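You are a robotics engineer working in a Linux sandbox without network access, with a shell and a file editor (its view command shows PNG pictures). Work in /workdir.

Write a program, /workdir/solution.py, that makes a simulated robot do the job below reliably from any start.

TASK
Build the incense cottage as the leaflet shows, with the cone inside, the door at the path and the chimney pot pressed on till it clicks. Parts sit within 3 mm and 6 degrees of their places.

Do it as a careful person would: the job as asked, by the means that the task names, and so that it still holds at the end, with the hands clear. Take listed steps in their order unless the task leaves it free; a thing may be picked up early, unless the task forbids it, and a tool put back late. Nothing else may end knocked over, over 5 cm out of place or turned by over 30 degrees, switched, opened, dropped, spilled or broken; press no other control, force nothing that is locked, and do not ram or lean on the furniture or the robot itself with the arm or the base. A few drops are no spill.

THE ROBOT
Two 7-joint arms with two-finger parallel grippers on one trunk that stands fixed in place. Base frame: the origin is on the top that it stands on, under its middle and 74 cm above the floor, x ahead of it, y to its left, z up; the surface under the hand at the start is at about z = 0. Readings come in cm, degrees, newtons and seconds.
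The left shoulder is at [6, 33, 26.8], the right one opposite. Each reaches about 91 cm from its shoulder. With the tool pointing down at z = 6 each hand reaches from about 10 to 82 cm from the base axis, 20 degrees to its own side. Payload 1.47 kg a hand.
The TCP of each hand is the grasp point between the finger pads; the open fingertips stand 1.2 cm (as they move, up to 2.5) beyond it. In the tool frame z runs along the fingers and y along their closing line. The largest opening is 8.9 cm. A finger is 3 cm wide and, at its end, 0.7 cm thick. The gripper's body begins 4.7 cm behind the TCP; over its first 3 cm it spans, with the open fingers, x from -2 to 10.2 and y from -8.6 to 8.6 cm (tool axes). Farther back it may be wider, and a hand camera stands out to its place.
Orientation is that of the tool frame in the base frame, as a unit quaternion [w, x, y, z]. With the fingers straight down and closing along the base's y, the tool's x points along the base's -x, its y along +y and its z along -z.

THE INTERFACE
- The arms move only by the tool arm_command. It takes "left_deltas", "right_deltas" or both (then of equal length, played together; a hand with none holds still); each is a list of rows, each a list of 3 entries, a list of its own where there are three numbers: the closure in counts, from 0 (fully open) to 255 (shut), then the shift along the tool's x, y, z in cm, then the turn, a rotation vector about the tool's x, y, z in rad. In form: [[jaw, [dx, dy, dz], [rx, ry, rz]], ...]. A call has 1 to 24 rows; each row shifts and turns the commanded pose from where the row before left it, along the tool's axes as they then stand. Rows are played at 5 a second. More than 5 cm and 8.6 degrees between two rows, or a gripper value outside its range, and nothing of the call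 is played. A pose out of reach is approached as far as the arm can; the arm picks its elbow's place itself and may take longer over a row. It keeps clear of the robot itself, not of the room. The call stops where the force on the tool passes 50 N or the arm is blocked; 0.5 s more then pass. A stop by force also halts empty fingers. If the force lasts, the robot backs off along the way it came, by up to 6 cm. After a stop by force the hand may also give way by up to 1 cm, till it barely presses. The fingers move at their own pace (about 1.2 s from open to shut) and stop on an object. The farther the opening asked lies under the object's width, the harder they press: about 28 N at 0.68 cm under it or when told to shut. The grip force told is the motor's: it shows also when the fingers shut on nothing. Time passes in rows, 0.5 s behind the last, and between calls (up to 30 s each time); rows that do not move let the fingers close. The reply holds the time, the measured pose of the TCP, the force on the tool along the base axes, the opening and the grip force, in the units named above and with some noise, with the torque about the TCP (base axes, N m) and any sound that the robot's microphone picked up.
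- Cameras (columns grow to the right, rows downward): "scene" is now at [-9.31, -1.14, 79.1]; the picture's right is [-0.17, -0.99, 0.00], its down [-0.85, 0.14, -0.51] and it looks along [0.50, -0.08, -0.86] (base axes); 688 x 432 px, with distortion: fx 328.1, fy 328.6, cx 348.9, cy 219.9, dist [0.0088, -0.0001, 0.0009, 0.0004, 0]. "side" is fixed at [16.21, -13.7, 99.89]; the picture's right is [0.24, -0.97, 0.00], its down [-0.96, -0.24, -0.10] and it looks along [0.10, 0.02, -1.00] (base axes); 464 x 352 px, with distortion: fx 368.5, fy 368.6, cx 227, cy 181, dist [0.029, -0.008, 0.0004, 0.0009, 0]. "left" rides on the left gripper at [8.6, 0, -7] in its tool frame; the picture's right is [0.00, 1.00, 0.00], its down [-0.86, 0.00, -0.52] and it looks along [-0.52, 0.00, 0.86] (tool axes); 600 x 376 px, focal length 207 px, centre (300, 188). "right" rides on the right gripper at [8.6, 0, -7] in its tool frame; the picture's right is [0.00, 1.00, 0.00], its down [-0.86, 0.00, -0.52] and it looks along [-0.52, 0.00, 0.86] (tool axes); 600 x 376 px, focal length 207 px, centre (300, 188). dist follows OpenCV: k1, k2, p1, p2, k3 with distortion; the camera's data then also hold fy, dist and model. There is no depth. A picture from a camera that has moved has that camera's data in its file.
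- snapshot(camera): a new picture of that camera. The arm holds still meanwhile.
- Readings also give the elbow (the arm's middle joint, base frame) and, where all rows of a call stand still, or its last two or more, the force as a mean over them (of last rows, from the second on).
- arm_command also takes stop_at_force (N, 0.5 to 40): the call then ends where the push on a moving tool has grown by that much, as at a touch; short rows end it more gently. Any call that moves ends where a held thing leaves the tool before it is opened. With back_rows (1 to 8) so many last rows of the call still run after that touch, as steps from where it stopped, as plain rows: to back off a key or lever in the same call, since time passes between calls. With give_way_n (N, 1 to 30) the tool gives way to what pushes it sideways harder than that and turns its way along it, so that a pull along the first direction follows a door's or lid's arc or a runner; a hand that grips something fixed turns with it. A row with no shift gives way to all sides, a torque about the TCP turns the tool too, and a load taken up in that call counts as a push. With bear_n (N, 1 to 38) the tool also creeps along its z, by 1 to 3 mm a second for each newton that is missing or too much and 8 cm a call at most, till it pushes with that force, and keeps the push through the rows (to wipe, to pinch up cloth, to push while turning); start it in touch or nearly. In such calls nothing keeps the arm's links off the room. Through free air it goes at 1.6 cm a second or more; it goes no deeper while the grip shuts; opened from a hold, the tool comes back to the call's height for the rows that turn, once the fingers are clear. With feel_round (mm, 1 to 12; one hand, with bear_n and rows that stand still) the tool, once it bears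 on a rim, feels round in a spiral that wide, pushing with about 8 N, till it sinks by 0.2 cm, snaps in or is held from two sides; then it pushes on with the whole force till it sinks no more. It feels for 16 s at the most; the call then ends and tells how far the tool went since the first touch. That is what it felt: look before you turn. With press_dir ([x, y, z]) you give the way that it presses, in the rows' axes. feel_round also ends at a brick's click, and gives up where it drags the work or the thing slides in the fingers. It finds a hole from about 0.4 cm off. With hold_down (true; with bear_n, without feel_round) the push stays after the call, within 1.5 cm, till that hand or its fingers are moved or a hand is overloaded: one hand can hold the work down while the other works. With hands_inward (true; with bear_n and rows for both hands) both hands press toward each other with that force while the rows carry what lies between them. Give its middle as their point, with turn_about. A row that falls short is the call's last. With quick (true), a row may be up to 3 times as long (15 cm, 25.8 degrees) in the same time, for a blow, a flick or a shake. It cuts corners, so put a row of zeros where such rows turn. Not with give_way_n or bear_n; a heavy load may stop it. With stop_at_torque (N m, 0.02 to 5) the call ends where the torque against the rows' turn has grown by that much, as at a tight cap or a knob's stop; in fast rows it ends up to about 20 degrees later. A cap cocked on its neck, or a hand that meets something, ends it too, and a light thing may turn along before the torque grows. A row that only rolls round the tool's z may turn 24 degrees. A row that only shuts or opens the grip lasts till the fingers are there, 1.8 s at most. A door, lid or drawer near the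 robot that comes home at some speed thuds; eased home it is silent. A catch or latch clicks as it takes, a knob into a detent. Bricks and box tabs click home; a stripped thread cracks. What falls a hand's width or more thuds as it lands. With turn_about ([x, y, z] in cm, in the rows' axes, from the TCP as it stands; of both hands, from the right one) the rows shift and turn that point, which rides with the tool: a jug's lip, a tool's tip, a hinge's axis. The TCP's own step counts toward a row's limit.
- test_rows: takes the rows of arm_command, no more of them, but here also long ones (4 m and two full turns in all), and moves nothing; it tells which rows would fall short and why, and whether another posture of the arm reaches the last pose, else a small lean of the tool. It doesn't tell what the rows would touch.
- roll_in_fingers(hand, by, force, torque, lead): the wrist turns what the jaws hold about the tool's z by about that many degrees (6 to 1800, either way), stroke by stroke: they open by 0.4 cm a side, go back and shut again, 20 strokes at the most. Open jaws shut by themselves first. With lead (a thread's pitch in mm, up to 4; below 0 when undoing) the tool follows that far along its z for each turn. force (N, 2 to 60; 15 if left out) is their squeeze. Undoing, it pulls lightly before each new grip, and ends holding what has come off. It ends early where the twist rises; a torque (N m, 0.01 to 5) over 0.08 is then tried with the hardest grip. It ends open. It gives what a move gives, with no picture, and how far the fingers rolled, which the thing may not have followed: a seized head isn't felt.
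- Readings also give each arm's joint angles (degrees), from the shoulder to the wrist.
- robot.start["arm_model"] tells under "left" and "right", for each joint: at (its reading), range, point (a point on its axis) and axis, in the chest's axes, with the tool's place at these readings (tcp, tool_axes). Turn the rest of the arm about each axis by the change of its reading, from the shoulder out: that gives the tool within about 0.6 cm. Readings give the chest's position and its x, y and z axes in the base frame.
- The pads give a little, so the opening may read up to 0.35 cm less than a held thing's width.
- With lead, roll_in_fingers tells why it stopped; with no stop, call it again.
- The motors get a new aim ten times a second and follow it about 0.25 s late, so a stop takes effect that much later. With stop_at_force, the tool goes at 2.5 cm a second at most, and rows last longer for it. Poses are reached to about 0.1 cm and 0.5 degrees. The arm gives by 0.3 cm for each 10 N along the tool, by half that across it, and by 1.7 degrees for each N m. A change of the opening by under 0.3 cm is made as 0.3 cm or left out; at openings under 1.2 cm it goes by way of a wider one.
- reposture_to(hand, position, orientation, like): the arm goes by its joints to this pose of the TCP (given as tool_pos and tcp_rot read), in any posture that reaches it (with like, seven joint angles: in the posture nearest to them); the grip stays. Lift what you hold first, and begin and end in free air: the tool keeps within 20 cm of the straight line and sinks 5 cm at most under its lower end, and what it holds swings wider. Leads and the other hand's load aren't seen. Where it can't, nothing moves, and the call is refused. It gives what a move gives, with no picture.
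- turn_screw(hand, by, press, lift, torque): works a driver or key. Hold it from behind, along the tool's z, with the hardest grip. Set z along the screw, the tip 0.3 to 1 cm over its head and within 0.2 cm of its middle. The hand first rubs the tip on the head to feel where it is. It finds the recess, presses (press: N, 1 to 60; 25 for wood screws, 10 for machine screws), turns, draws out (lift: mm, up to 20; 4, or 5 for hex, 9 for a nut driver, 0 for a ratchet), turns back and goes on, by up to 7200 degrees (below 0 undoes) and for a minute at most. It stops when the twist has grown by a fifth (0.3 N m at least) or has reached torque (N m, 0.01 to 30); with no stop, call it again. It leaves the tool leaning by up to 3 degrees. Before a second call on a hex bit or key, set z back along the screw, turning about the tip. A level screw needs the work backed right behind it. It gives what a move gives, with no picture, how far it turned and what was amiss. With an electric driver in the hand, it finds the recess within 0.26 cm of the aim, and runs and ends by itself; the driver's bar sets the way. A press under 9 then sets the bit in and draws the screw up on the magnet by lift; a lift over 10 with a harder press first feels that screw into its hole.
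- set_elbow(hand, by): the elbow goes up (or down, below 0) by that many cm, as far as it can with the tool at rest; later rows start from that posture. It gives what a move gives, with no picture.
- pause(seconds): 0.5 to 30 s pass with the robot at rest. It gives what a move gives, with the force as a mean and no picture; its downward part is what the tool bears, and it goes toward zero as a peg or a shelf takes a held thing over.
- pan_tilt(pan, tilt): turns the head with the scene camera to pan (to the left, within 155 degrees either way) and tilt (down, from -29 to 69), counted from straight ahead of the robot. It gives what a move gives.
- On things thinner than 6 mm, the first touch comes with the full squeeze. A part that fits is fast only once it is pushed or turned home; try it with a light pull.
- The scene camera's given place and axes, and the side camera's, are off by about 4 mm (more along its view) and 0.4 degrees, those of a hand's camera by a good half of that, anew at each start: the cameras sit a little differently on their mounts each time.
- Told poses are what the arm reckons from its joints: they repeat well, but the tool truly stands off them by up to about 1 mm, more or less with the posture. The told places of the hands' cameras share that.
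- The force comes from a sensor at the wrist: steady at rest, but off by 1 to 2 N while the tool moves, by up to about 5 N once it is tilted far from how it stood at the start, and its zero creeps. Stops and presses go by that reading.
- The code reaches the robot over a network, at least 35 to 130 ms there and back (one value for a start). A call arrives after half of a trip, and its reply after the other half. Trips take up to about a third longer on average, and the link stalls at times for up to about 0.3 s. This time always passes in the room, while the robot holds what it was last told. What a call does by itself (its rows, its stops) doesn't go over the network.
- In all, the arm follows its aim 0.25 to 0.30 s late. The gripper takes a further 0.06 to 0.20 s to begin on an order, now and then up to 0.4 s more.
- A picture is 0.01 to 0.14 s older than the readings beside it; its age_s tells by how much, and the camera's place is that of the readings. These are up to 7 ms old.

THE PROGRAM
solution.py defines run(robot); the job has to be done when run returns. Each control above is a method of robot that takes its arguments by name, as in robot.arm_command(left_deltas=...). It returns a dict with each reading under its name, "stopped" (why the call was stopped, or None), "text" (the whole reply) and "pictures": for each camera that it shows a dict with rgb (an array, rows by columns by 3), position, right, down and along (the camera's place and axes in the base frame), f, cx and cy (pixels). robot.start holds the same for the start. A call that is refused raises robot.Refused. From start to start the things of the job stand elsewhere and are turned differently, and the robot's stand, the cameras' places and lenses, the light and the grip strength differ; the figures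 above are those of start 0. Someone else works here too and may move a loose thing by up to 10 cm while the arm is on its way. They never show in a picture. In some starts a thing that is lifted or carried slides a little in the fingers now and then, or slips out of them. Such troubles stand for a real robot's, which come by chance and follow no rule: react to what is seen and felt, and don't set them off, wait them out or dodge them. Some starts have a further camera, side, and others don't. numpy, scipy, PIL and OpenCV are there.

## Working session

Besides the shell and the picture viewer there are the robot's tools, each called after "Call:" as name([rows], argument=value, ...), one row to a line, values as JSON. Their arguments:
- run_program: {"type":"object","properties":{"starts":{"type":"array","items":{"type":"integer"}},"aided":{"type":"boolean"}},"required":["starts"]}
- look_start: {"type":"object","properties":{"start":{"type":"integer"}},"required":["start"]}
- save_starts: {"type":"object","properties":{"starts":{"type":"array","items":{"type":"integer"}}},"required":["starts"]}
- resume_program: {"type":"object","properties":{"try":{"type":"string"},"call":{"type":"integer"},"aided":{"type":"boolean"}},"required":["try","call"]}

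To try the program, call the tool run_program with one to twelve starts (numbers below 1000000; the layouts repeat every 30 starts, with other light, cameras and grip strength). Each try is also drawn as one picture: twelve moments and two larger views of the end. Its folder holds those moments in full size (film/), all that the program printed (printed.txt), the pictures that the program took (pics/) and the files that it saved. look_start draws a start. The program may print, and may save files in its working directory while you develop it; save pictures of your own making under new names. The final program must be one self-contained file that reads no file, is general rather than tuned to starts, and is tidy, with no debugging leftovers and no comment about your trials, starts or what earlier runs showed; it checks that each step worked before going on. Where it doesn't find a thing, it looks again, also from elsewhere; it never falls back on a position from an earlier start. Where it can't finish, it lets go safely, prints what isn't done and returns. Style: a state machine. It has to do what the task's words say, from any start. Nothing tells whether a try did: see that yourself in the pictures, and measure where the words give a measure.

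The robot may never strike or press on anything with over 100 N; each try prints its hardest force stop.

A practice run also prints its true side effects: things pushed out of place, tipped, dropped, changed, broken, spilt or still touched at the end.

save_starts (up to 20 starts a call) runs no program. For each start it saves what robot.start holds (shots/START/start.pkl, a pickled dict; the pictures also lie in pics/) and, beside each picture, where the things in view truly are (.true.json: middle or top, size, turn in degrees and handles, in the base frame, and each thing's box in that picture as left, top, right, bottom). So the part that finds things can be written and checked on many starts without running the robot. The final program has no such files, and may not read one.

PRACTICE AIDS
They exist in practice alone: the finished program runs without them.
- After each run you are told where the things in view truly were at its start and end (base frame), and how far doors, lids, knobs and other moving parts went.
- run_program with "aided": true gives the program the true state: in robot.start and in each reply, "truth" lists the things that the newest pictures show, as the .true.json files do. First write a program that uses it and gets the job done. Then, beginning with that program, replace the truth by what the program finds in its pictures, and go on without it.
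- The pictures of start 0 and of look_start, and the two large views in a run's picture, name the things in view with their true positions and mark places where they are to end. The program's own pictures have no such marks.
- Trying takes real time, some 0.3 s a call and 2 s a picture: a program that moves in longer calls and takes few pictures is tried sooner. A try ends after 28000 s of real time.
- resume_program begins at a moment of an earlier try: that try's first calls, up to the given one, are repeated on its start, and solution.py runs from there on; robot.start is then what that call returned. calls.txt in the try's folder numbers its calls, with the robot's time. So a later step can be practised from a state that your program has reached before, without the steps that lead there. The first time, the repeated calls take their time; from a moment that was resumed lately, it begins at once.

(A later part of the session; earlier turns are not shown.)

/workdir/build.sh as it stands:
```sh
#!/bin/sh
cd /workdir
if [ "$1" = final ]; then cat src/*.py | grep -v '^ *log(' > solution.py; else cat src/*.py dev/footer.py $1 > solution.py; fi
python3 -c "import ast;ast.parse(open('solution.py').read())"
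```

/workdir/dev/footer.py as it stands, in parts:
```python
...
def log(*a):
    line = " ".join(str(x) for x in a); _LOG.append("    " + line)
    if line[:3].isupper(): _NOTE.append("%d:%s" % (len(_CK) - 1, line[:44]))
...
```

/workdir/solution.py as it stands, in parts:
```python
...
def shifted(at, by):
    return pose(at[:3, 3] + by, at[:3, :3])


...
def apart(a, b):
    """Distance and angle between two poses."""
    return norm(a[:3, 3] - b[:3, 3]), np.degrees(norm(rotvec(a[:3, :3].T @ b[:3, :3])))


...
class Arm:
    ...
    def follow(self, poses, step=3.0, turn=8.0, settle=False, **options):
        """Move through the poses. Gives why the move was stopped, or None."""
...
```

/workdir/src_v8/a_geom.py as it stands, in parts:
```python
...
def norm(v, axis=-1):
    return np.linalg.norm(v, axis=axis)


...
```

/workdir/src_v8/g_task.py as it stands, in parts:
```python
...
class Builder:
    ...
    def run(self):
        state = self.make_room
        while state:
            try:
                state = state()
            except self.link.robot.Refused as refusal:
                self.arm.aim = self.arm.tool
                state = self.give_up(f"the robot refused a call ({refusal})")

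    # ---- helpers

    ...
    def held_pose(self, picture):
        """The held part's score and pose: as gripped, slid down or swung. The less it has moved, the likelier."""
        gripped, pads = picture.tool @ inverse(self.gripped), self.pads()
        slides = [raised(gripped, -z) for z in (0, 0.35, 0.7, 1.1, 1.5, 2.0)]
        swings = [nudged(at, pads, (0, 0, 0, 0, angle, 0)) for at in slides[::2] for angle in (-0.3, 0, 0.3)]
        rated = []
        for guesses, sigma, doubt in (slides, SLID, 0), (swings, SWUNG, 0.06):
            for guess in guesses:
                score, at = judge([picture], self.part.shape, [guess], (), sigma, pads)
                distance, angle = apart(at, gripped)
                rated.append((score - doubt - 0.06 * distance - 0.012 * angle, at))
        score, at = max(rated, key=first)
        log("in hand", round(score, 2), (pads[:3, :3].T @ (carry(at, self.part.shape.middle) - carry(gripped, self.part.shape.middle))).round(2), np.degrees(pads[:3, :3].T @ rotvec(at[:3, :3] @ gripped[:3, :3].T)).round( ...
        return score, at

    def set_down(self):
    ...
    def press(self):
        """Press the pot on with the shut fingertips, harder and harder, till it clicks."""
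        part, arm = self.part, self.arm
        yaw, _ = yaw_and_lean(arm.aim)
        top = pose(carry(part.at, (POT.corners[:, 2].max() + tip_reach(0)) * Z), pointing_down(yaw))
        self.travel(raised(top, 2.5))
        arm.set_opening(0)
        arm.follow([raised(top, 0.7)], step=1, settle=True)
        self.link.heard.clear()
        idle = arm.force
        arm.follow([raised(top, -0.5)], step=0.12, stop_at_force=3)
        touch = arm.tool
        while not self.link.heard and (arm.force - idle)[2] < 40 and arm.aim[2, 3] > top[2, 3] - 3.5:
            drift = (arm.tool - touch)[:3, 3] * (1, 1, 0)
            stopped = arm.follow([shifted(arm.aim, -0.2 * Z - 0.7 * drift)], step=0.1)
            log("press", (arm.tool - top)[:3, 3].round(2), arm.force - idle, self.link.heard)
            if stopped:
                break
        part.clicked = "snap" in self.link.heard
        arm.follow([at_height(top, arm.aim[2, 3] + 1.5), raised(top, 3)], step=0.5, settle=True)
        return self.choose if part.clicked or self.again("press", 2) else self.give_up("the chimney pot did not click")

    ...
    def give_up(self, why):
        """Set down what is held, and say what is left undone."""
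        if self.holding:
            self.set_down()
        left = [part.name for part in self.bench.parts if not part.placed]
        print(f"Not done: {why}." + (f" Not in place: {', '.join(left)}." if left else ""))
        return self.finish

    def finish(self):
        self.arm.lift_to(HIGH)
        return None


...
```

```bash
cd /workdir && python3 - <<'E'
import re
p='src/g_task.py'; s=open(p).read()
a=s.index('        score, at = max(rated, key=first)\n'); b=s.index('        return score, at\n',a)+len('        return score, at\n')
s=s[:a]+'        log("in hand", [(round(s, 2), np.round(apart(a, gripped), 2)) for s, a in [max(rated, key=first)]])\n        return max(rated, key=first)\n'+s[b:]
old='''            stopped = arm.follow([shifted(arm.aim, -0.2 * Z - 0.7 * drift)], step=0.1)
            log("press", (arm.tool - top)[:3, 3].round(2), arm.force - idle, self.link.heard)
            if stopped:
                break
'''
new='''            log("press", (arm.tool - top)[:3, 3].round(2), arm.force - idle, self.link.heard)
            if arm.follow([shifted(arm.aim, -0.2 * Z - 0.7 * drift)], step=0.1):
                break
'''
assert old in s; s=s.replace(old,new)
old='''        while state:
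            try:
                state = state()
            except self.link.robot.Refused as refusal:
                self.arm.aim = self.arm.tool
                state = self.give_up(f"the robot refused a call ({refusal})")
'''
new='''        try:
            while state:
                state = state()
        except self.link.robot.Refused as refusal:
            self.arm.aim = self.arm.tool
            self.give_up(f"the robot refused a call ({refusal})")
            self.finish()
'''
assert old in s; s=s.replace(old,new)
open(p,'w').write(s)
E
./build.sh final; diff solution.py solution_v8.py; awk 'length>120' solution.py | wc -l
```

```text
1558,1559c1558,1559
<         try:
<             while state:
---
>         while state:
>             try:
1561,1564c1561,1563
<         except self.link.robot.Refused as refusal:
<             self.arm.aim = self.arm.tool
<             self.give_up(f"the robot refused a call ({refusal})")
<             self.finish()
---
>             except self.link.robot.Refused as refusal:
>                 self.arm.aim = self.arm.tool
>                 state = self.give_up(f"the robot refused a call ({refusal})")
1675c1674,1675
<         return max(rated, key=first)
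---
>         score, at = max(rated, key=first)
>         return score, at
1977c1977,1978
<             if arm.follow([shifted(arm.aim, -0.2 * Z - 0.7 * drift)], step=0.1):
---
>             stopped = arm.follow([shifted(arm.aim, -0.2 * Z - 0.7 * drift)], step=0.1)
>             if stopped:
0
```

Call:
run_program(starts=[119,120,121,122,123,124,125,126,127,128], aided=false)

```text
start 119: the program ran to its end; ended at 844 s after 495 calls; force stops 0; side effects: none; picture: runs/055_start119/film.png
truly, at the start (base frame, cm): cottage base middle [34.6, -10.8, 1.2], turned -86.0 degrees; door wall middle [31.7, 9.7, 4.9], turned -83.0 degrees; two-window wall middle [36.8, 10.4, 4.9], turned -83.0 degrees; end wall middle [32.9, -29.8, 4.9], turned -91.0 degrees; end wall middle [38.1, -29.9, 4.9], turned -91.0 degrees; tall fir middle [42.0, 11.0, 6.0], turned -83.0 degrees; short fir middle [27.7, -29.8, 4.5], turned -91.0 degrees; burner cup middle [13.6, -7.5, 1.1], turned 67.0 degrees; incense cone middle [19.5, -23.7, 1.7], turned -91.0 degrees; cottage roof middle [49.5, -6.6, 3.6], turned -89.0 degrees; chimney pot middle [49.3, -25.4, 1.3], turned -60.0 degrees; mould divider middle [40.4, -53.5, 4.7], turned -90.0 degrees; mould divider middle [35.8, -53.5, 4.7], turned -90.0 degrees; mould divider middle [31.2, -53.5, 4.7], turned -90.0 degrees; divider rack middle [33.5, -53.5, 1.0], turned -90.0 degrees; mould divider middle [26.6, -53.5, 4.7], turned -90.0 degrees
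truly, at the end (base frame, cm): cottage base middle [34.6, -10.8, 1.2], turned -86.0 degrees; door wall middle [32.2, -7.8, 5.3], turned -85.0 degrees; two-window wall middle [39.3, -7.3, 5.3], turned 94.0 degrees; end wall middle [35.4, -2.8, 5.3], turned -176.0 degrees; end wall middle [36.2, -12.3, 5.3], turned 5.0 degrees; tall fir middle [39.2, -17.3, 6.4], turned -87.0 degrees; short fir middle [32.7, -18.7, 4.9], turned -86.0 degrees; burner cup middle [35.8, -7.5, 2.6], turned 27.0 degrees; incense cone middle [35.7, -7.6, 4.7], turned 14.0 degrees; cottage roof middle [35.9, -7.5, 12.0], turned -85.0 degrees; chimney pot middle [35.9, -7.5, 15.9], turned 125.0 degrees; panel rack middle [32.8, -29.8, 1.0], turned -91.0 degrees; cottage leaflet middle [64.9, -12.0, 13.3], turned -90.0 degrees; vanity slab middle [36.0, 49.0, 1.0], turned -90.0 degrees; wall rack middle [36.9, 10.1, 1.0], turned -82.0 degrees

start 120: the program ran to its end; ended at 457 s after 276 calls; force stops 0; side effects: none; picture: runs/055_start120/film.png
truly, at the start (base frame, cm): cottage base middle [32.2, -13.9, 1.2], turned -90.0 degrees; door wall middle [39.6, 11.2, 4.9], turned -108.0 degrees; two-window wall middle [44.6, 9.7, 4.9], turned -108.0 degrees; end wall middle [34.3, -31.5, 4.9], turned -88.0 degrees; end wall middle [39.5, -31.3, 4.9], turned -88.0 degrees; tall fir middle [49.5, 8.1, 6.0], turned -108.0 degrees; short fir middle [29.1, -31.6, 4.5], turned -88.0 degrees; burner cup middle [21.7, 6.9, 1.1], turned 156.0 degrees; incense cone middle [19.3, -9.2, 1.7], turned -142.0 degrees; cottage roof middle [48.2, -7.3, 3.6], turned -85.0 degrees; chimney pot middle [47.3, -24.5, 1.3], turned 158.0 degrees; mould divider middle [40.4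, -53.5, 4.7], turned -90.0 degrees; mould divider middle [35.8, -53.5, 4.7], turned -90.0 degrees; mould divider middle [31.2, -53.5, 4.7], turned -90.0 degrees; divider rack middle [33.5, -53.5, 1.0], turned -90.0 degrees; panel rack middle [34.3, -31.5, 1.0], turned -88.0 degrees
truly, at the end (base frame, cm): cottage base middle [32.2, -13.9, 1.2], turned -90.0 degrees; door wall middle [30.1, -10.6, 5.3], turned 89.0 degrees; two-window wall middle [37.2, -10.7, 5.3], turned 90.0 degrees; end wall middle [33.7, -5.9, 5.3], turned 0.0 degrees; end wall middle [33.6, -15.4, 5.3], turned 0.0 degrees; tall fir middle [36.1, -20.7, 6.4], turned 89.0 degrees; short fir middle [29.6, -21.4, 4.9], turned -90.0 degrees; burner cup middle [33.6, -10.6, 2.6], turned 156.0 degrees; incense cone middle [33.6, -10.7, 4.7], turned -121.0 degrees; cottage roof middle [33.6, -10.6, 12.0], turned 90.0 degrees; chimney pot middle [33.6, -10.6, 15.9], turned 176.0 degrees; panel rack middle [34.3, -31.5, 1.0], turned -88.0 degrees; vanity slab middle [36.0, 49.0, 1.0], turned -90.0 degrees; cottage leaflet middle [64.9, -11.6, 13.3], turned -90.0 degrees; wall rack middle [44.6, 9.7, 1.0], turned -108.0 degrees

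start 121: the program ran to its end; ended at 470 s after 280 calls; force stops 0; side effects: none; picture: runs/055_start121/film.png
truly, at the start (base frame, cm): cottage base middle [32.2, -13.9, 1.2], turned -87.0 degrees; door wall middle [21.7, 9.0, 4.9], turned -102.0 degrees; two-window wall middle [26.8, 7.9, 4.9], turned -102.0 degrees; end wall middle [43.1, -31.9, 4.9], turned -90.0 degrees; end wall middle [48.3, -31.9, 4.9], turned -90.0 degrees; tall fir middle [31.8, 6.9, 6.0], turned -102.0 degrees; short fir middle [37.9, -31.9, 4.5], turned -90.0 degrees; burner cup middle [15.1, -15.5, 1.1], turned 82.0 degrees; incense cone middle [39.8, 11.0, 1.7], turned 131.0 degrees; cottage roof middle [50.3, -5.6, 3.6], turned -89.0 degrees; chimney pot middle [48.3, -20.7, 1.3], turned -28.0 degrees; panel rack middle [43.1, -31.9, 1.0], turned -90.0 degrees; mould divider middle [40.4, -53.5, 4.7], turned -90.0 degrees; mould divider middle [35.8, -53.5, 4.7], turned -90.0 degrees; mould divider middle [31.2, -53.5, 4.7], turned -90.0 degrees; cottage leaflet middle [64.9, -12.0, 13.3], turned -90.0 degrees
truly, at the end (base frame, cm): cottage base middle [32.2, -14.0, 1.2], turned -87.0 degrees; door wall middle [29.9, -10.9, 5.3], turned 93.0 degrees; two-window wall middle [36.9, -10.5, 5.3], turned 93.0 degrees; end wall middle [33.6, -15.5, 5.3], turned 3.0 degrees; end wall middle [33.1, -6.0, 5.3], turned 4.0 degrees; tall fir middle [36.5, -20.6, 6.4], turned 95.0 degrees; short fir middle [30.1, -21.7, 4.9], turned -86.0 degrees; burner cup middle [33.5, -10.7, 2.6], turned 82.0 degrees; incense cone middle [33.4, -10.7, 4.7], turned 146.0 degrees; cottage roof middle [33.5, -10.7, 12.0], turned 93.0 degrees; chimney pot middle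 [33.5, -10.7, 15.9], turned 154.0 degrees; panel rack middle [43.1, -31.9, 1.0], turned -90.0 degrees; vanity slab middle [36.0, 49.0, 1.0], turned -90.0 degrees; cottage leaflet middle [64.9, -12.0, 13.3], turned -90.0 degrees; wall rack middle [26.7, 8.0, 1.0], turned -102.0 degrees

start 122: the program ran to its end; ended at 466 s after 289 calls; force stops 0; side effects: none; picture: runs/055_start122/film.png
truly, at the start (base frame, cm): cottage base middle [35.9, -18.5, 1.2], turned -87.0 degrees; door wall middle [24.7, 2.4, 4.9], turned -74.0 degrees; two-window wall middle [29.7, 3.8, 4.9], turned -74.0 degrees; end wall middle [35.2, -38.2, 4.9], turned -90.0 degrees; end wall middle [40.4, -38.2, 4.9], turned -90.0 degrees; tall fir middle [34.7, 5.2, 6.0], turned -74.0 degrees; short fir middle [30.0, -38.2, 4.5], turned -90.0 degrees; burner cup middle [22.4, -37.6, 1.1], turned 13.0 degrees; incense cone middle [21.3, -19.7, 1.7], turned -161.0 degrees; cottage roof middle [50.5, -13.0, 3.6], turned -90.0 degrees; chimney pot middle [48.7, -26.3, 1.3], turned -113.0 degrees; mould divider middle [40.4, -58.5, 4.7], turned -90.0 degrees; mould divider middle [35.8, -58.5, 4.7], turned -90.0 degrees; mould divider middle [31.2, -58.5, 4.7], turned -90.0 degrees; mould divider middle [26.6, -58.5, 4.7], turned -90.0 degrees; panel rack middle [35.2, -38.2, 1.0], turned -90.0 degrees
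truly, at the end (base frame, cm): cottage base middle [35.9, -18.5, 1.2], turned -87.0 degrees; door wall middle [33.6, -15.3, 5.3], turned 93.0 degrees; two-window wall middle [40.7, -15.0, 5.3], turned 93.0 degrees; end wall middle [36.9, -10.4, 5.3], turned -176.0 degrees; end wall middle [37.4, -20.0, 5.3], turned 3.0 degrees; tall fir middle [40.3, -25.1, 6.4], turned -87.0 degrees; short fir middle [33.8, -26.2, 4.9], turned -88.0 degrees; burner cup middle [37.1, -15.2, 2.6], turned -84.0 degrees; incense cone middle [37.2, -15.2, 4.7], turned -41.0 degrees; cottage roof middle [37.2, -15.1, 12.0], turned 93.0 degrees; chimney pot middle [37.2, -15.1, 15.9], turned -113.0 degrees; panel rack middle [35.1, -38.2, 1.0], turned -90.0 degrees; cottage leaflet middle [64.9, -17.0, 13.3], turned -90.0 degrees; vanity slab middle [36.0, 44.0, 1.0], turned -90.0 degrees; wall rack middle [29.7, 3.8, 1.0], turned -74.0 degrees

start 123: the program ran to its end; ended at 445 s after 274 calls; force stops 0; side effects: none; picture: runs/055_start123/film.png
truly, at the start (base frame, cm): cottage base middle [30.3, -12.0, 1.2], turned -92.0 degrees; door wall middle [18.3, 11.3, 4.9], turned -96.0 degrees; two-window wall middle [23.4, 10.8, 4.9], turned -96.0 degrees; end wall middle [33.0, -32.8, 4.9], turned -80.0 degrees; end wall middle [38.1, -31.9, 4.9], turned -80.0 degrees; tall fir middle [28.6, 10.2, 6.0], turned -96.0 degrees; short fir middle [27.9, -33.6, 4.5], turned -80.0 degrees; burner cup middle [16.7, -7.0, 1.1], turned 45.0 degrees; incense cone middle [10.6, -9.3, 1.7], turned 85.0 degrees; cottage roof middle [44.6, -7.2, 3.6], turned -92.0 degrees; chimney pot middle [43.7, -19.6, 1.3], turned 19.0 degrees; cottage leaflet middle [59.9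, -12.0, 13.3], turned -90.0 degrees; mould divider middle [35.4, -53.5, 4.7], turned -90.0 degrees; mould divider middle [30.8, -53.5, 4.7], turned -90.0 degrees; mould divider middle [26.2, -53.5, 4.7], turned -90.0 degrees; divider rack middle [28.5, -53.5, 1.0], turned -90.0 degrees
truly, at the end (base frame, cm): cottage base middle [30.3, -12.0, 1.2], turned -92.0 degrees; door wall middle [28.3, -8.6, 5.3], turned -92.0 degrees; two-window wall middle [35.4, -8.9, 5.3], turned 88.0 degrees; end wall middle [32.0, -4.1, 5.3], turned -2.0 degrees; end wall middle [31.6, -13.6, 5.3], turned -2.0 degrees; tall fir middle [34.0, -19.0, 6.4], turned 88.0 degrees; short fir middle [27.5, -19.5, 4.9], turned -92.0 degrees; burner cup middle [31.9, -8.8, 2.6], turned 64.0 degrees; incense cone middle [31.9, -8.8, 4.7], turned -115.0 degrees; cottage roof middle [31.8, -8.8, 12.0], turned 88.0 degrees; chimney pot middle [31.8, -8.8, 15.9], turned -173.0 degrees; vanity slab middle [31.0, 49.0, 1.0], turned -90.0 degrees; cottage leaflet middle [59.9, -12.0, 13.3], turned -90.0 degrees; panel rack middle [33.0, -32.8, 1.0], turned -80.0 degrees; wall rack middle [23.4, 10.8, 1.0], turned -96.0 degrees

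start 124: the program ran to its end; ended at 442 s after 273 calls; force stops 0; side effects: none; picture: runs/055_start124/film.png
truly, at the start (base frame, cm): cottage base middle [32.7, -11.6, 1.2], turned -92.0 degrees; door wall middle [36.7, 8.1, 4.9], turned -100.0 degrees; two-window wall middle [41.9, 7.2, 4.9], turned -100.0 degrees; end wall middle [33.9, -31.9, 4.9], turned -86.0 degrees; end wall middle [39.1, -31.5, 4.9], turned -86.0 degrees; tall fir middle [47.0, 6.3, 6.0], turned -100.0 degrees; short fir middle [28.7, -32.2, 4.5], turned -86.0 degrees; burner cup middle [19.6, -23.0, 1.1], turned -82.0 degrees; incense cone middle [15.5, -4.6, 1.7], turned -162.0 degrees; cottage roof middle [47.7, -16.1, 3.6], turned -89.0 degrees; chimney pot middle [48.1, -31.1, 1.3], turned 37.0 degrees; mould divider middle [40.4, -53.5, 4.7], turned -90.0 degrees; mould divider middle [35.8, -53.5, 4.7], turned -90.0 degrees; cottage leaflet middle [64.3, -12.4, 13.3], turned -89.0 degrees; mould divider middle [31.2, -53.5, 4.7], turned -90.0 degrees; wall rack middle [41.9, 7.2, 1.0], turned -100.0 degrees
truly, at the end (base frame, cm): cottage base middle [32.7, -11.6, 1.2], turned -92.0 degrees; door wall middle [30.7, -8.3, 5.3], turned -92.0 degrees; two-window wall middle [37.8, -8.6, 5.3], turned -92.0 degrees; end wall middle [34.4, -3.7, 5.3], turned 178.0 degrees; end wall middle [34.0, -13.3, 5.3], turned -2.0 degrees; tall fir middle [36.4, -18.5, 6.4], turned 89.0 degrees; short fir middle [29.9, -19.1, 4.9], turned -92.0 degrees; burner cup middle [34.2, -8.4, 2.6], turned 158.0 degrees; incense cone middle [34.3, -8.5, 4.7], turned -162.0 degrees; cottage roof middle [34.3, -8.4, 12.0], turned 88.0 degrees; chimney pot middle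 [34.3, -8.4, 15.9], turned 52.0 degrees; panel rack middle [33.9, -31.9, 1.0], turned -86.0 degrees; vanity slab middle [36.0, 49.0, 1.0], turned -90.0 degrees; cottage leaflet middle [64.3, -12.4, 13.3], turned -89.0 degrees; wall rack middle [41.8, 7.2, 1.0], turned -100.0 degrees

start 125: the program ran to its end; ended at 847 s after 476 calls; force stops 0; side effects: none; picture: runs/055_start125/film.png
truly, at the start (base frame, cm): cottage base middle [32.1, -12.5, 1.2], turned -88.0 degrees; door wall middle [27.4, 8.7, 4.9], turned -67.0 degrees; two-window wall middle [32.2, 10.7, 4.9], turned -67.0 degrees; end wall middle [33.2, -32.6, 4.9], turned -95.0 degrees; end wall middle [38.3, -33.0, 4.9], turned -95.0 degrees; tall fir middle [37.0, 12.7, 6.0], turned -67.0 degrees; short fir middle [28.0, -32.1, 4.5], turned -95.0 degrees; burner cup middle [48.9, 12.1, 1.1], turned -178.0 degrees; incense cone middle [46.4, -25.6, 1.7], turned 50.0 degrees; cottage roof middle [48.8, -6.4, 3.6], turned -105.0 degrees; chimney pot middle [51.3, -21.9, 1.3], turned 104.0 degrees; mould divider middle [35.8, -53.5, 4.7], turned -90.0 degrees; mould divider middle [40.4, -53.5, 4.7], turned -90.0 degrees; mould divider middle [31.2, -53.5, 4.7], turned -90.0 degrees; mould divider middle [26.6, -53.5, 4.7], turned -90.0 degrees; cottage leaflet middle [64.9, -12.0, 13.3], turned -90.0 degrees
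truly, at the end (base frame, cm): cottage base middle [32.1, -12.5, 1.2], turned -88.0 degrees; door wall middle [29.8, -9.3, 5.3], turned 92.0 degrees; two-window wall middle [37.0, -9.0, 5.3], turned 92.0 degrees; end wall middle [33.2, -4.4, 5.3], turned -178.0 degrees; end wall middle [33.5, -14.0, 5.3], turned 2.0 degrees; tall fir middle [36.3, -19.1, 6.4], turned -88.0 degrees; short fir middle [29.8, -20.1, 4.9], turned -88.0 degrees; burner cup middle [33.3, -9.2, 2.6], turned -179.0 degrees; incense cone middle [33.4, -9.2, 4.7], turned 77.0 degrees; cottage roof middle [33.4, -9.2, 12.0], turned 92.0 degrees; chimney pot middle [33.4, -9.2, 15.9], turned 38.0 degrees; panel rack middle [33.1, -32.6, 1.0], turned -95.0 degrees; vanity slab middle [36.0, 49.0, 1.0], turned -90.0 degrees; cottage leaflet middle [64.9, -12.0, 13.3], turned -90.0 degrees; wall rack middle [32.2, 10.7, 1.0], turned -67.0 degrees

start 126: the program ran to its end; ended at 512 s after 305 calls; force stops 0; side effects: none; picture: runs/055_start126/film.png
truly, at the start (base frame, cm): cottage base middle [29.0, -12.0, 1.2], turned -90.0 degrees; door wall middle [27.8, 13.4, 4.9], turned -124.0 degrees; two-window wall middle [32.1, 10.4, 4.9], turned -124.0 degrees; end wall middle [31.6, -32.8, 4.9], turned -83.0 degrees; end wall middle [36.7, -32.2, 4.9], turned -83.0 degrees; tall fir middle [36.4, 7.5, 6.0], turned -124.0 degrees; short fir middle [26.4, -33.5, 4.5], turned -83.0 degrees; burner cup middle [7.7, -20.2, 1.1], turned 150.0 degrees; incense cone middle [13.6, -3.5, 1.7], turned 84.0 degrees; cottage roof middle [45.5, -8.0, 3.6], turned -90.0 degrees; chimney pot middle [46.6, -25.7, 1.3], turned -1.0 degrees; mould divider middle [35.4, -53.5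, 4.7], turned -90.0 degrees; mould divider middle [30.8, -53.5, 4.7], turned -90.0 degrees; mould divider middle [26.2, -53.5, 4.7], turned -90.0 degrees; cottage leaflet middle [59.9, -12.0, 13.3], turned -90.0 degrees; mould divider middle [21.6, -53.5, 4.7], turned -90.0 degrees
truly, at the end (base frame, cm): cottage base middle [29.0, -12.0, 1.2], turned -90.0 degrees; door wall middle [26.9, -8.8, 5.3], turned -90.0 degrees; two-window wall middle [34.0, -8.7, 5.3], turned 90.0 degrees; end wall middle [30.4, -13.5, 5.3], turned 0.0 degrees; end wall middle [30.3, -4.0, 5.3], turned 0.0 degrees; tall fir middle [33.1, -18.8, 6.4], turned 91.0 degrees; short fir middle [26.6, -19.6, 4.9], turned -89.0 degrees; burner cup middle [30.5, -8.8, 2.6], turned 72.0 degrees; incense cone middle [30.6, -8.8, 4.7], turned -56.0 degrees; cottage roof middle [30.4, -8.7, 12.0], turned 90.0 degrees; chimney pot middle [30.4, -8.7, 15.9], turned -168.0 degrees; vanity slab middle [31.0, 49.0, 1.0], turned -90.0 degrees; panel rack middle [31.6, -32.8, 1.0], turned -83.0 degrees; cottage leaflet middle [59.9, -12.0, 13.3], turned -90.0 degrees; wall rack middle [32.1, 10.4, 1.0], turned -124.0 degrees; cotton jar middle [32.0, 32.5, 2.5], turned -90.0 degrees

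start 127: the program ran to its end; ended at 145 s after 75 calls; force stops 0; side effects: none; picture: runs/055_start127/film.png
truly, at the start (base frame, cm): cottage base middle [36.0, -12.0, 1.2], turned -90.0 degrees; door wall middle [33.2, 6.8, 4.9], turned -68.0 degrees; two-window wall middle [38.0, 8.8, 4.9], turned -68.0 degrees; end wall middle [37.5, -31.8, 4.9], turned -103.0 degrees; end wall middle [42.6, -32.9, 4.9], turned -103.0 degrees; tall fir middle [42.8, 10.8, 6.0], turned -68.0 degrees; short fir middle [32.4, -30.6, 4.5], turned -103.0 degrees; burner cup middle [18.1, -29.4, 1.1], turned 53.0 degrees; incense cone middle [18.6, -16.3, 1.7], turned 137.0 degrees; cottage roof middle [50.5, -8.0, 3.6], turned -90.0 degrees; chimney pot middle [51.2, -25.8, 1.3], turned -76.0 degrees; cottage leaflet middle [64.9, -12.0, 13.3], turned -90.0 degrees; mould divider middle [40.4, -53.5, 4.7], turned -90.0 degrees; mould divider middle [35.8, -53.5, 4.7], turned -90.0 degrees; panel rack middle [37.5, -31.8, 1.0], turned -103.0 degrees; wall rack middle [38.0, 8.8, 1.0], turned -68.0 degrees
truly, at the end (base frame, cm): cottage base middle [36.0, -12.0, 1.2], turned -90.0 degrees; door wall middle [33.2, 6.8, 4.9], turned -68.0 degrees; two-window wall middle [38.0, 8.8, 4.9], turned -68.0 degrees; end wall middle [37.5, -31.8, 4.9], turned -103.0 degrees; end wall middle [42.6, -32.9, 4.9], turned -103.0 degrees; tall fir middle [42.8, 10.8, 6.0], turned -68.0 degrees; short fir middle [32.4, -30.6, 4.5], turned -103.0 degrees; burner cup middle [29.4, -24.3, 1.4], turned 80.0 degrees; incense cone middle [18.6, -16.3, 1.7], turned 137.0 degrees; cottage roof middle [50.5, -8.0, 3.6], turned -90.0 degrees; chimney pot middle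 [51.2, -25.8, 1.3], turned -76.0 degrees; panel rack middle [37.5, -31.8, 1.0], turned -103.0 degrees; vanity slab middle [36.0, 49.0, 1.0], turned -90.0 degrees; mould divider middle [31.2, -53.5, 4.7], turned -90.0 degrees; mould divider middle [35.8, -53.5, 4.7], turned -90.0 degrees; mould divider middle [26.6, -53.5, 4.7], turned -90.0 degrees
Not done: the hand cannot get at the burner cup. Not in place: burner cup, incense cone, two-window wall, outer end wall, inner end wall, door wall, roof, chimney pot, short fir, tall fir.

start 128: the program ran to its end; ended at 489 s after 278 calls; force stops 0; side effects: none; picture: runs/055_start128/film.png
truly, at the start (base frame, cm): cottage base middle [30.5, -12.8, 1.2], turned 80.0 degrees; door wall middle [22.7, 10.6, 4.9], turned -104.0 degrees; two-window wall middle [27.8, 9.4, 4.9], turned -104.0 degrees; end wall middle [32.0, -33.8, 4.9], turned -86.0 degrees; end wall middle [37.2, -33.5, 4.9], turned -86.0 degrees; tall fir middle [32.9, 8.1, 6.0], turned -104.0 degrees; short fir middle [26.8, -34.2, 4.5], turned -86.0 degrees; burner cup middle [50.8, 6.7, 1.1], turned -165.0 degrees; incense cone middle [14.3, -13.3, 1.7], turned 155.0 degrees; cottage roof middle [50.0, -8.5, 3.6], turned -94.0 degrees; chimney pot middle [43.9, -20.4, 1.3], turned -163.0 degrees; mould divider middle [35.8, -53.5, 4.7], turned -90.0 degrees; mould divider middle [31.2, -53.5, 4.7], turned -90.0 degrees; mould divider middle [40.4, -53.5, 4.7], turned -90.0 degrees; mould divider middle [26.6, -53.5, 4.7], turned -90.0 degrees; divider rack middle [33.5, -53.5, 1.0], turned -90.0 degrees
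truly, at the end (base frame, cm): cottage base middle [30.5, -12.8, 1.2], turned 79.0 degrees; door wall middle [32.1, -16.3, 5.3], turned -101.0 degrees; two-window wall middle [25.1, -15.1, 5.3], turned -100.0 degrees; end wall middle [27.7, -20.4, 5.3], turned 169.0 degrees; end wall middle [29.4, -11.0, 5.3], turned -10.0 degrees; tall fir middle [27.8, -5.4, 6.4], turned -101.0 degrees; short fir middle [34.4, -5.8, 4.9], turned 79.0 degrees; burner cup middle [28.6, -15.7, 2.6], turned -151.0 degrees; incense cone middle [28.6, -15.7, 4.7], turned 155.0 degrees; cottage roof middle [28.6, -15.7, 12.0], turned 80.0 degrees; chimney pot middle [28.6, -15.7, 15.9], turned -123.0 degrees; panel rack middle [32.0, -33.8, 1.0], turned -86.0 degrees; vanity slab middle [36.0, 49.0, 1.0], turned -90.0 degrees; cottage leaflet middle [64.9, -12.0, 13.3], turned -90.0 degrees; wall rack middle [27.8, 9.4, 1.0], turned -104.0 degrees
```

```bash
cd /workdir && cat > dev/meas.py <<'E'
# meas.py < lines "start: base x y yaw | door x y yaw | 2w x y yaw | end x y yaw | end x y yaw | tall x y yaw | short x y yaw | cup x y | cone x y | roof x y yaw | pot x y"
import sys,numpy as np
S=[[(-3.2,-2.15,0)],[(-3.2,4.95,0)],[(-7.95,1.4,90),(1.55,1.4,90)],[(-7.95,1.4,90),(1.55,1.4,90)],[(6.8,4.0,0)],[(7.6,-2.5,0)],[(-3.2,1.4,0)],[(-3.2,1.4,0)],[(-3.2,1.4,0)],[(-3.2,1.4,0)]]
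for l in sys.stdin:
    n,r=l.split(':'); b,*ps=[list(map(float,p.split())) for p in r.split('|')]
    a=np.radians(b[2]); R=np.array([[np.cos(a),-np.sin(a)],[np.sin(a),np.cos(a)]])
    e=[min(np.linalg.norm(np.array(p[:2])-b[:2]-R@s[:2]) for s in ss) for p,ss in zip(ps,S)]
    y=[abs((p[2]-b[2]-ss[0][2]+90)%180-90) for p,ss in zip(ps,S) if len(p)>2]
    print(n,'worst %.2f cm, %d deg'%(max(e),max(y)))
E
python3 dev/meas.py <<'E'
117: 36.3 -12.0 -91|34.2 -8.8 90|41.4 -8.8 89|37.7 -13.6 180|37.9 -4.1 179|40.3 -18.8 -91|33.8 -19.6 90|37.8 -8.7|37.9 -8.7|37.8 -8.8 89|37.8 -8.8
118: 36.6 -12.9 -89|34.4 -9.7 92|41.5 -9.6 91|38.0 -14.4 1|37.9 -4.9 -179|40.7 -19.6 93|34.2 -20.6 -89|37.9 -9.6|38.0 -9.7|38.0 -9.6 91|38.0 -9.6
119: 34.6 -10.8 -86|32.2 -7.8 -85|39.3 -7.3 94|35.4 -2.8 -176|36.2 -12.3 5|39.2 -17.3 -87|32.7 -18.7 -86|35.8 -7.5|35.7 -7.6|35.9 -7.5 -85|35.9 -7.5
120: 32.2 -13.9 -90|30.1 -10.6 89|37.2 -10.7 90|33.7 -5.9 0|33.6 -15.4 0|36.1 -20.7 89|29.6 -21.4 -90|33.6 -10.6|33.6 -10.7|33.6 -10.6 90|33.6 -10.6
121: 32.2 -14.0 -87|29.9 -10.9 93|36.9 -10.5 93|33.6 -15.5 3|33.1 -6.0 4|36.5 -20.6 95|30.1 -21.7 -86|33.5 -10.7|33.4 -10.7|33.5 -10.7 93|33.5 -10.7
122: 35.9 -18.5 -87|33.6 -15.3 93|40.7 -15.0 93|36.9 -10.4 -176|37.4 -20.0 3|40.3 -25.1 -87|33.8 -26.2 -88|37.1 -15.2|37.2 -15.2|37.2 -15.1 93|37.2 -15.1
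123: 30.3 -12.0 -92|28.3 -8.6 -92|35.4 -8.9 88|32.0 -4.1 -2|31.6 -13.6 -2|34.0 -19.0 88|27.5 -19.5 -92|31.9 -8.8|31.9 -8.8|31.8 -8.8 88|31.8 -8.8
124: 32.7 -11.6 -92|30.7 -8.3 -92|37.8 -8.6 -92|34.4 -3.7 178|34.0 -13.3 -2|36.4 -18.5 89|29.9 -19.1 -92|34.2 -8.4|34.3 -8.5|34.3 -8.4 88|34.3 -8.4
125: 32.1 -12.5 -88|29.8 -9.3 92|37.0 -9.0 92|33.2 -4.4 -178|33.5 -14.0 2|36.3 -19.1 -88|29.8 -20.1 -88|33.3 -9.2|33.4 -9.2|33.4 -9.2 92|33.4 -9.2
126: 29.0 -12.0 -90|26.9 -8.8 -90|34.0 -8.7 90|30.4 -13.5 0|30.3 -4.0 0|33.1 -18.8 91|26.6 -19.6 -89|30.5 -8.8|30.6 -8.8|30.4 -8.7 90|30.4 -8.7
128: 30.5 -12.8 79|32.1 -16.3 -101|25.1 -15.1 -100|27.7 -20.4 169|29.4 -11.0 -10|27.8 -5.4 -101|34.4 -5.8 79|28.6 -15.7|28.6 -15.7|28.6 -15.7 80|28.6 -15.7
E
for s in 119 125 127; do echo == $s; grep -n -i "left the\|leaves\|thud\|seconds=2\|\"seconds\": 2" runs/055_start$s/calls.txt | cut -c1-200 | head; done; head -c 1500 runs/055_start127/calls.txt; ls runs/055_start127/pics | wc -l
```

```text
117 worst 0.19 cm, 1 deg
118 worst 0.09 cm, 2 deg
119 worst 0.16 cm, 1 deg
120 worst 0.14 cm, 1 deg
121 worst 0.09 cm, 2 deg
122 worst 0.15 cm, 1 deg
123 worst 0.13 cm, 0 deg
124 worst 0.11 cm, 1 deg
125 worst 0.14 cm, 0 deg
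126 worst 0.20 cm, 1 deg
128 worst 0.12 cm, 1 deg
== 119
== 125
== 127
1 1.2 s arm_command
2 2.5 s arm_command
3 8.1 s arm_command
4 10.5 s arm_command
5 10.6 s test_rows
6 15.9 s arm_command
7 17.5 s arm_command
8 17.6 s snapshot
9 18.1 s test_rows
10 23.1 s arm_command
11 23.1 s snapshot
12 23.2 s test_rows
13 27.0 s arm_command
14 27.1 s snapshot
15 27.1 s test_rows
16 30.9 s arm_command
17 31.0 s snapshot
18 31.1 s test_rows
19 34.9 s arm_command
20 34.9 s snapshot
21 36.4 s arm_command
22 41.8 s arm_command
23 42.6 s arm_command
24 43.4 s arm_command
25 43.4 s test_rows
26 45.4 s arm_command
27 45.5 s snapshot
28 45.5 s test_rows
29 48.9 s arm_command
30 49.0 s snapshot
31 49.0 s test_rows
32 54.6 s arm_command
33 55.8 s arm_command
34 55.9 s snapshot
35 67.7 s test_rows
36 73.1 s arm_command
37 74.1 s arm_command
38 75.5 s arm_command
39 75.6 s test_rows
40 75.6 s snapshot
41 77.2 s arm_command
42 79.4 s arm_command
43 79.5 s snapshot
44 80.9 s arm_command
45 82.1 s arm_command
46 85.1 s arm_command
47 87.7 s pause
48 89.3 s arm_command
49 92.3 s arm_command
50 94.3 s arm_command
51 94.3 s test_rows
52 96.3 s arm_command
53 96.4 s snapshot
54 96.5 s test_rows
55 99.9 s arm_command
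56 99.9 s snapshot
57 100.0 s test_rows
58 105.4 s arm_command
59 106.6 s arm_command
60 106.6 s snapshot
61 111.8 s test_rows
62 117.2 s arm_command
63 119.0 s arm_command
64 119.1 s snapshot
65 119.2 s test_rows
66 123.0 s arm_command
67 123.0 s snapshot
68 123.1 s test_rows
69 126.9 s arm_command
70 127.0 s snapshot
71 127.1 s test_rows
72 130.9 s arm_command
42
```

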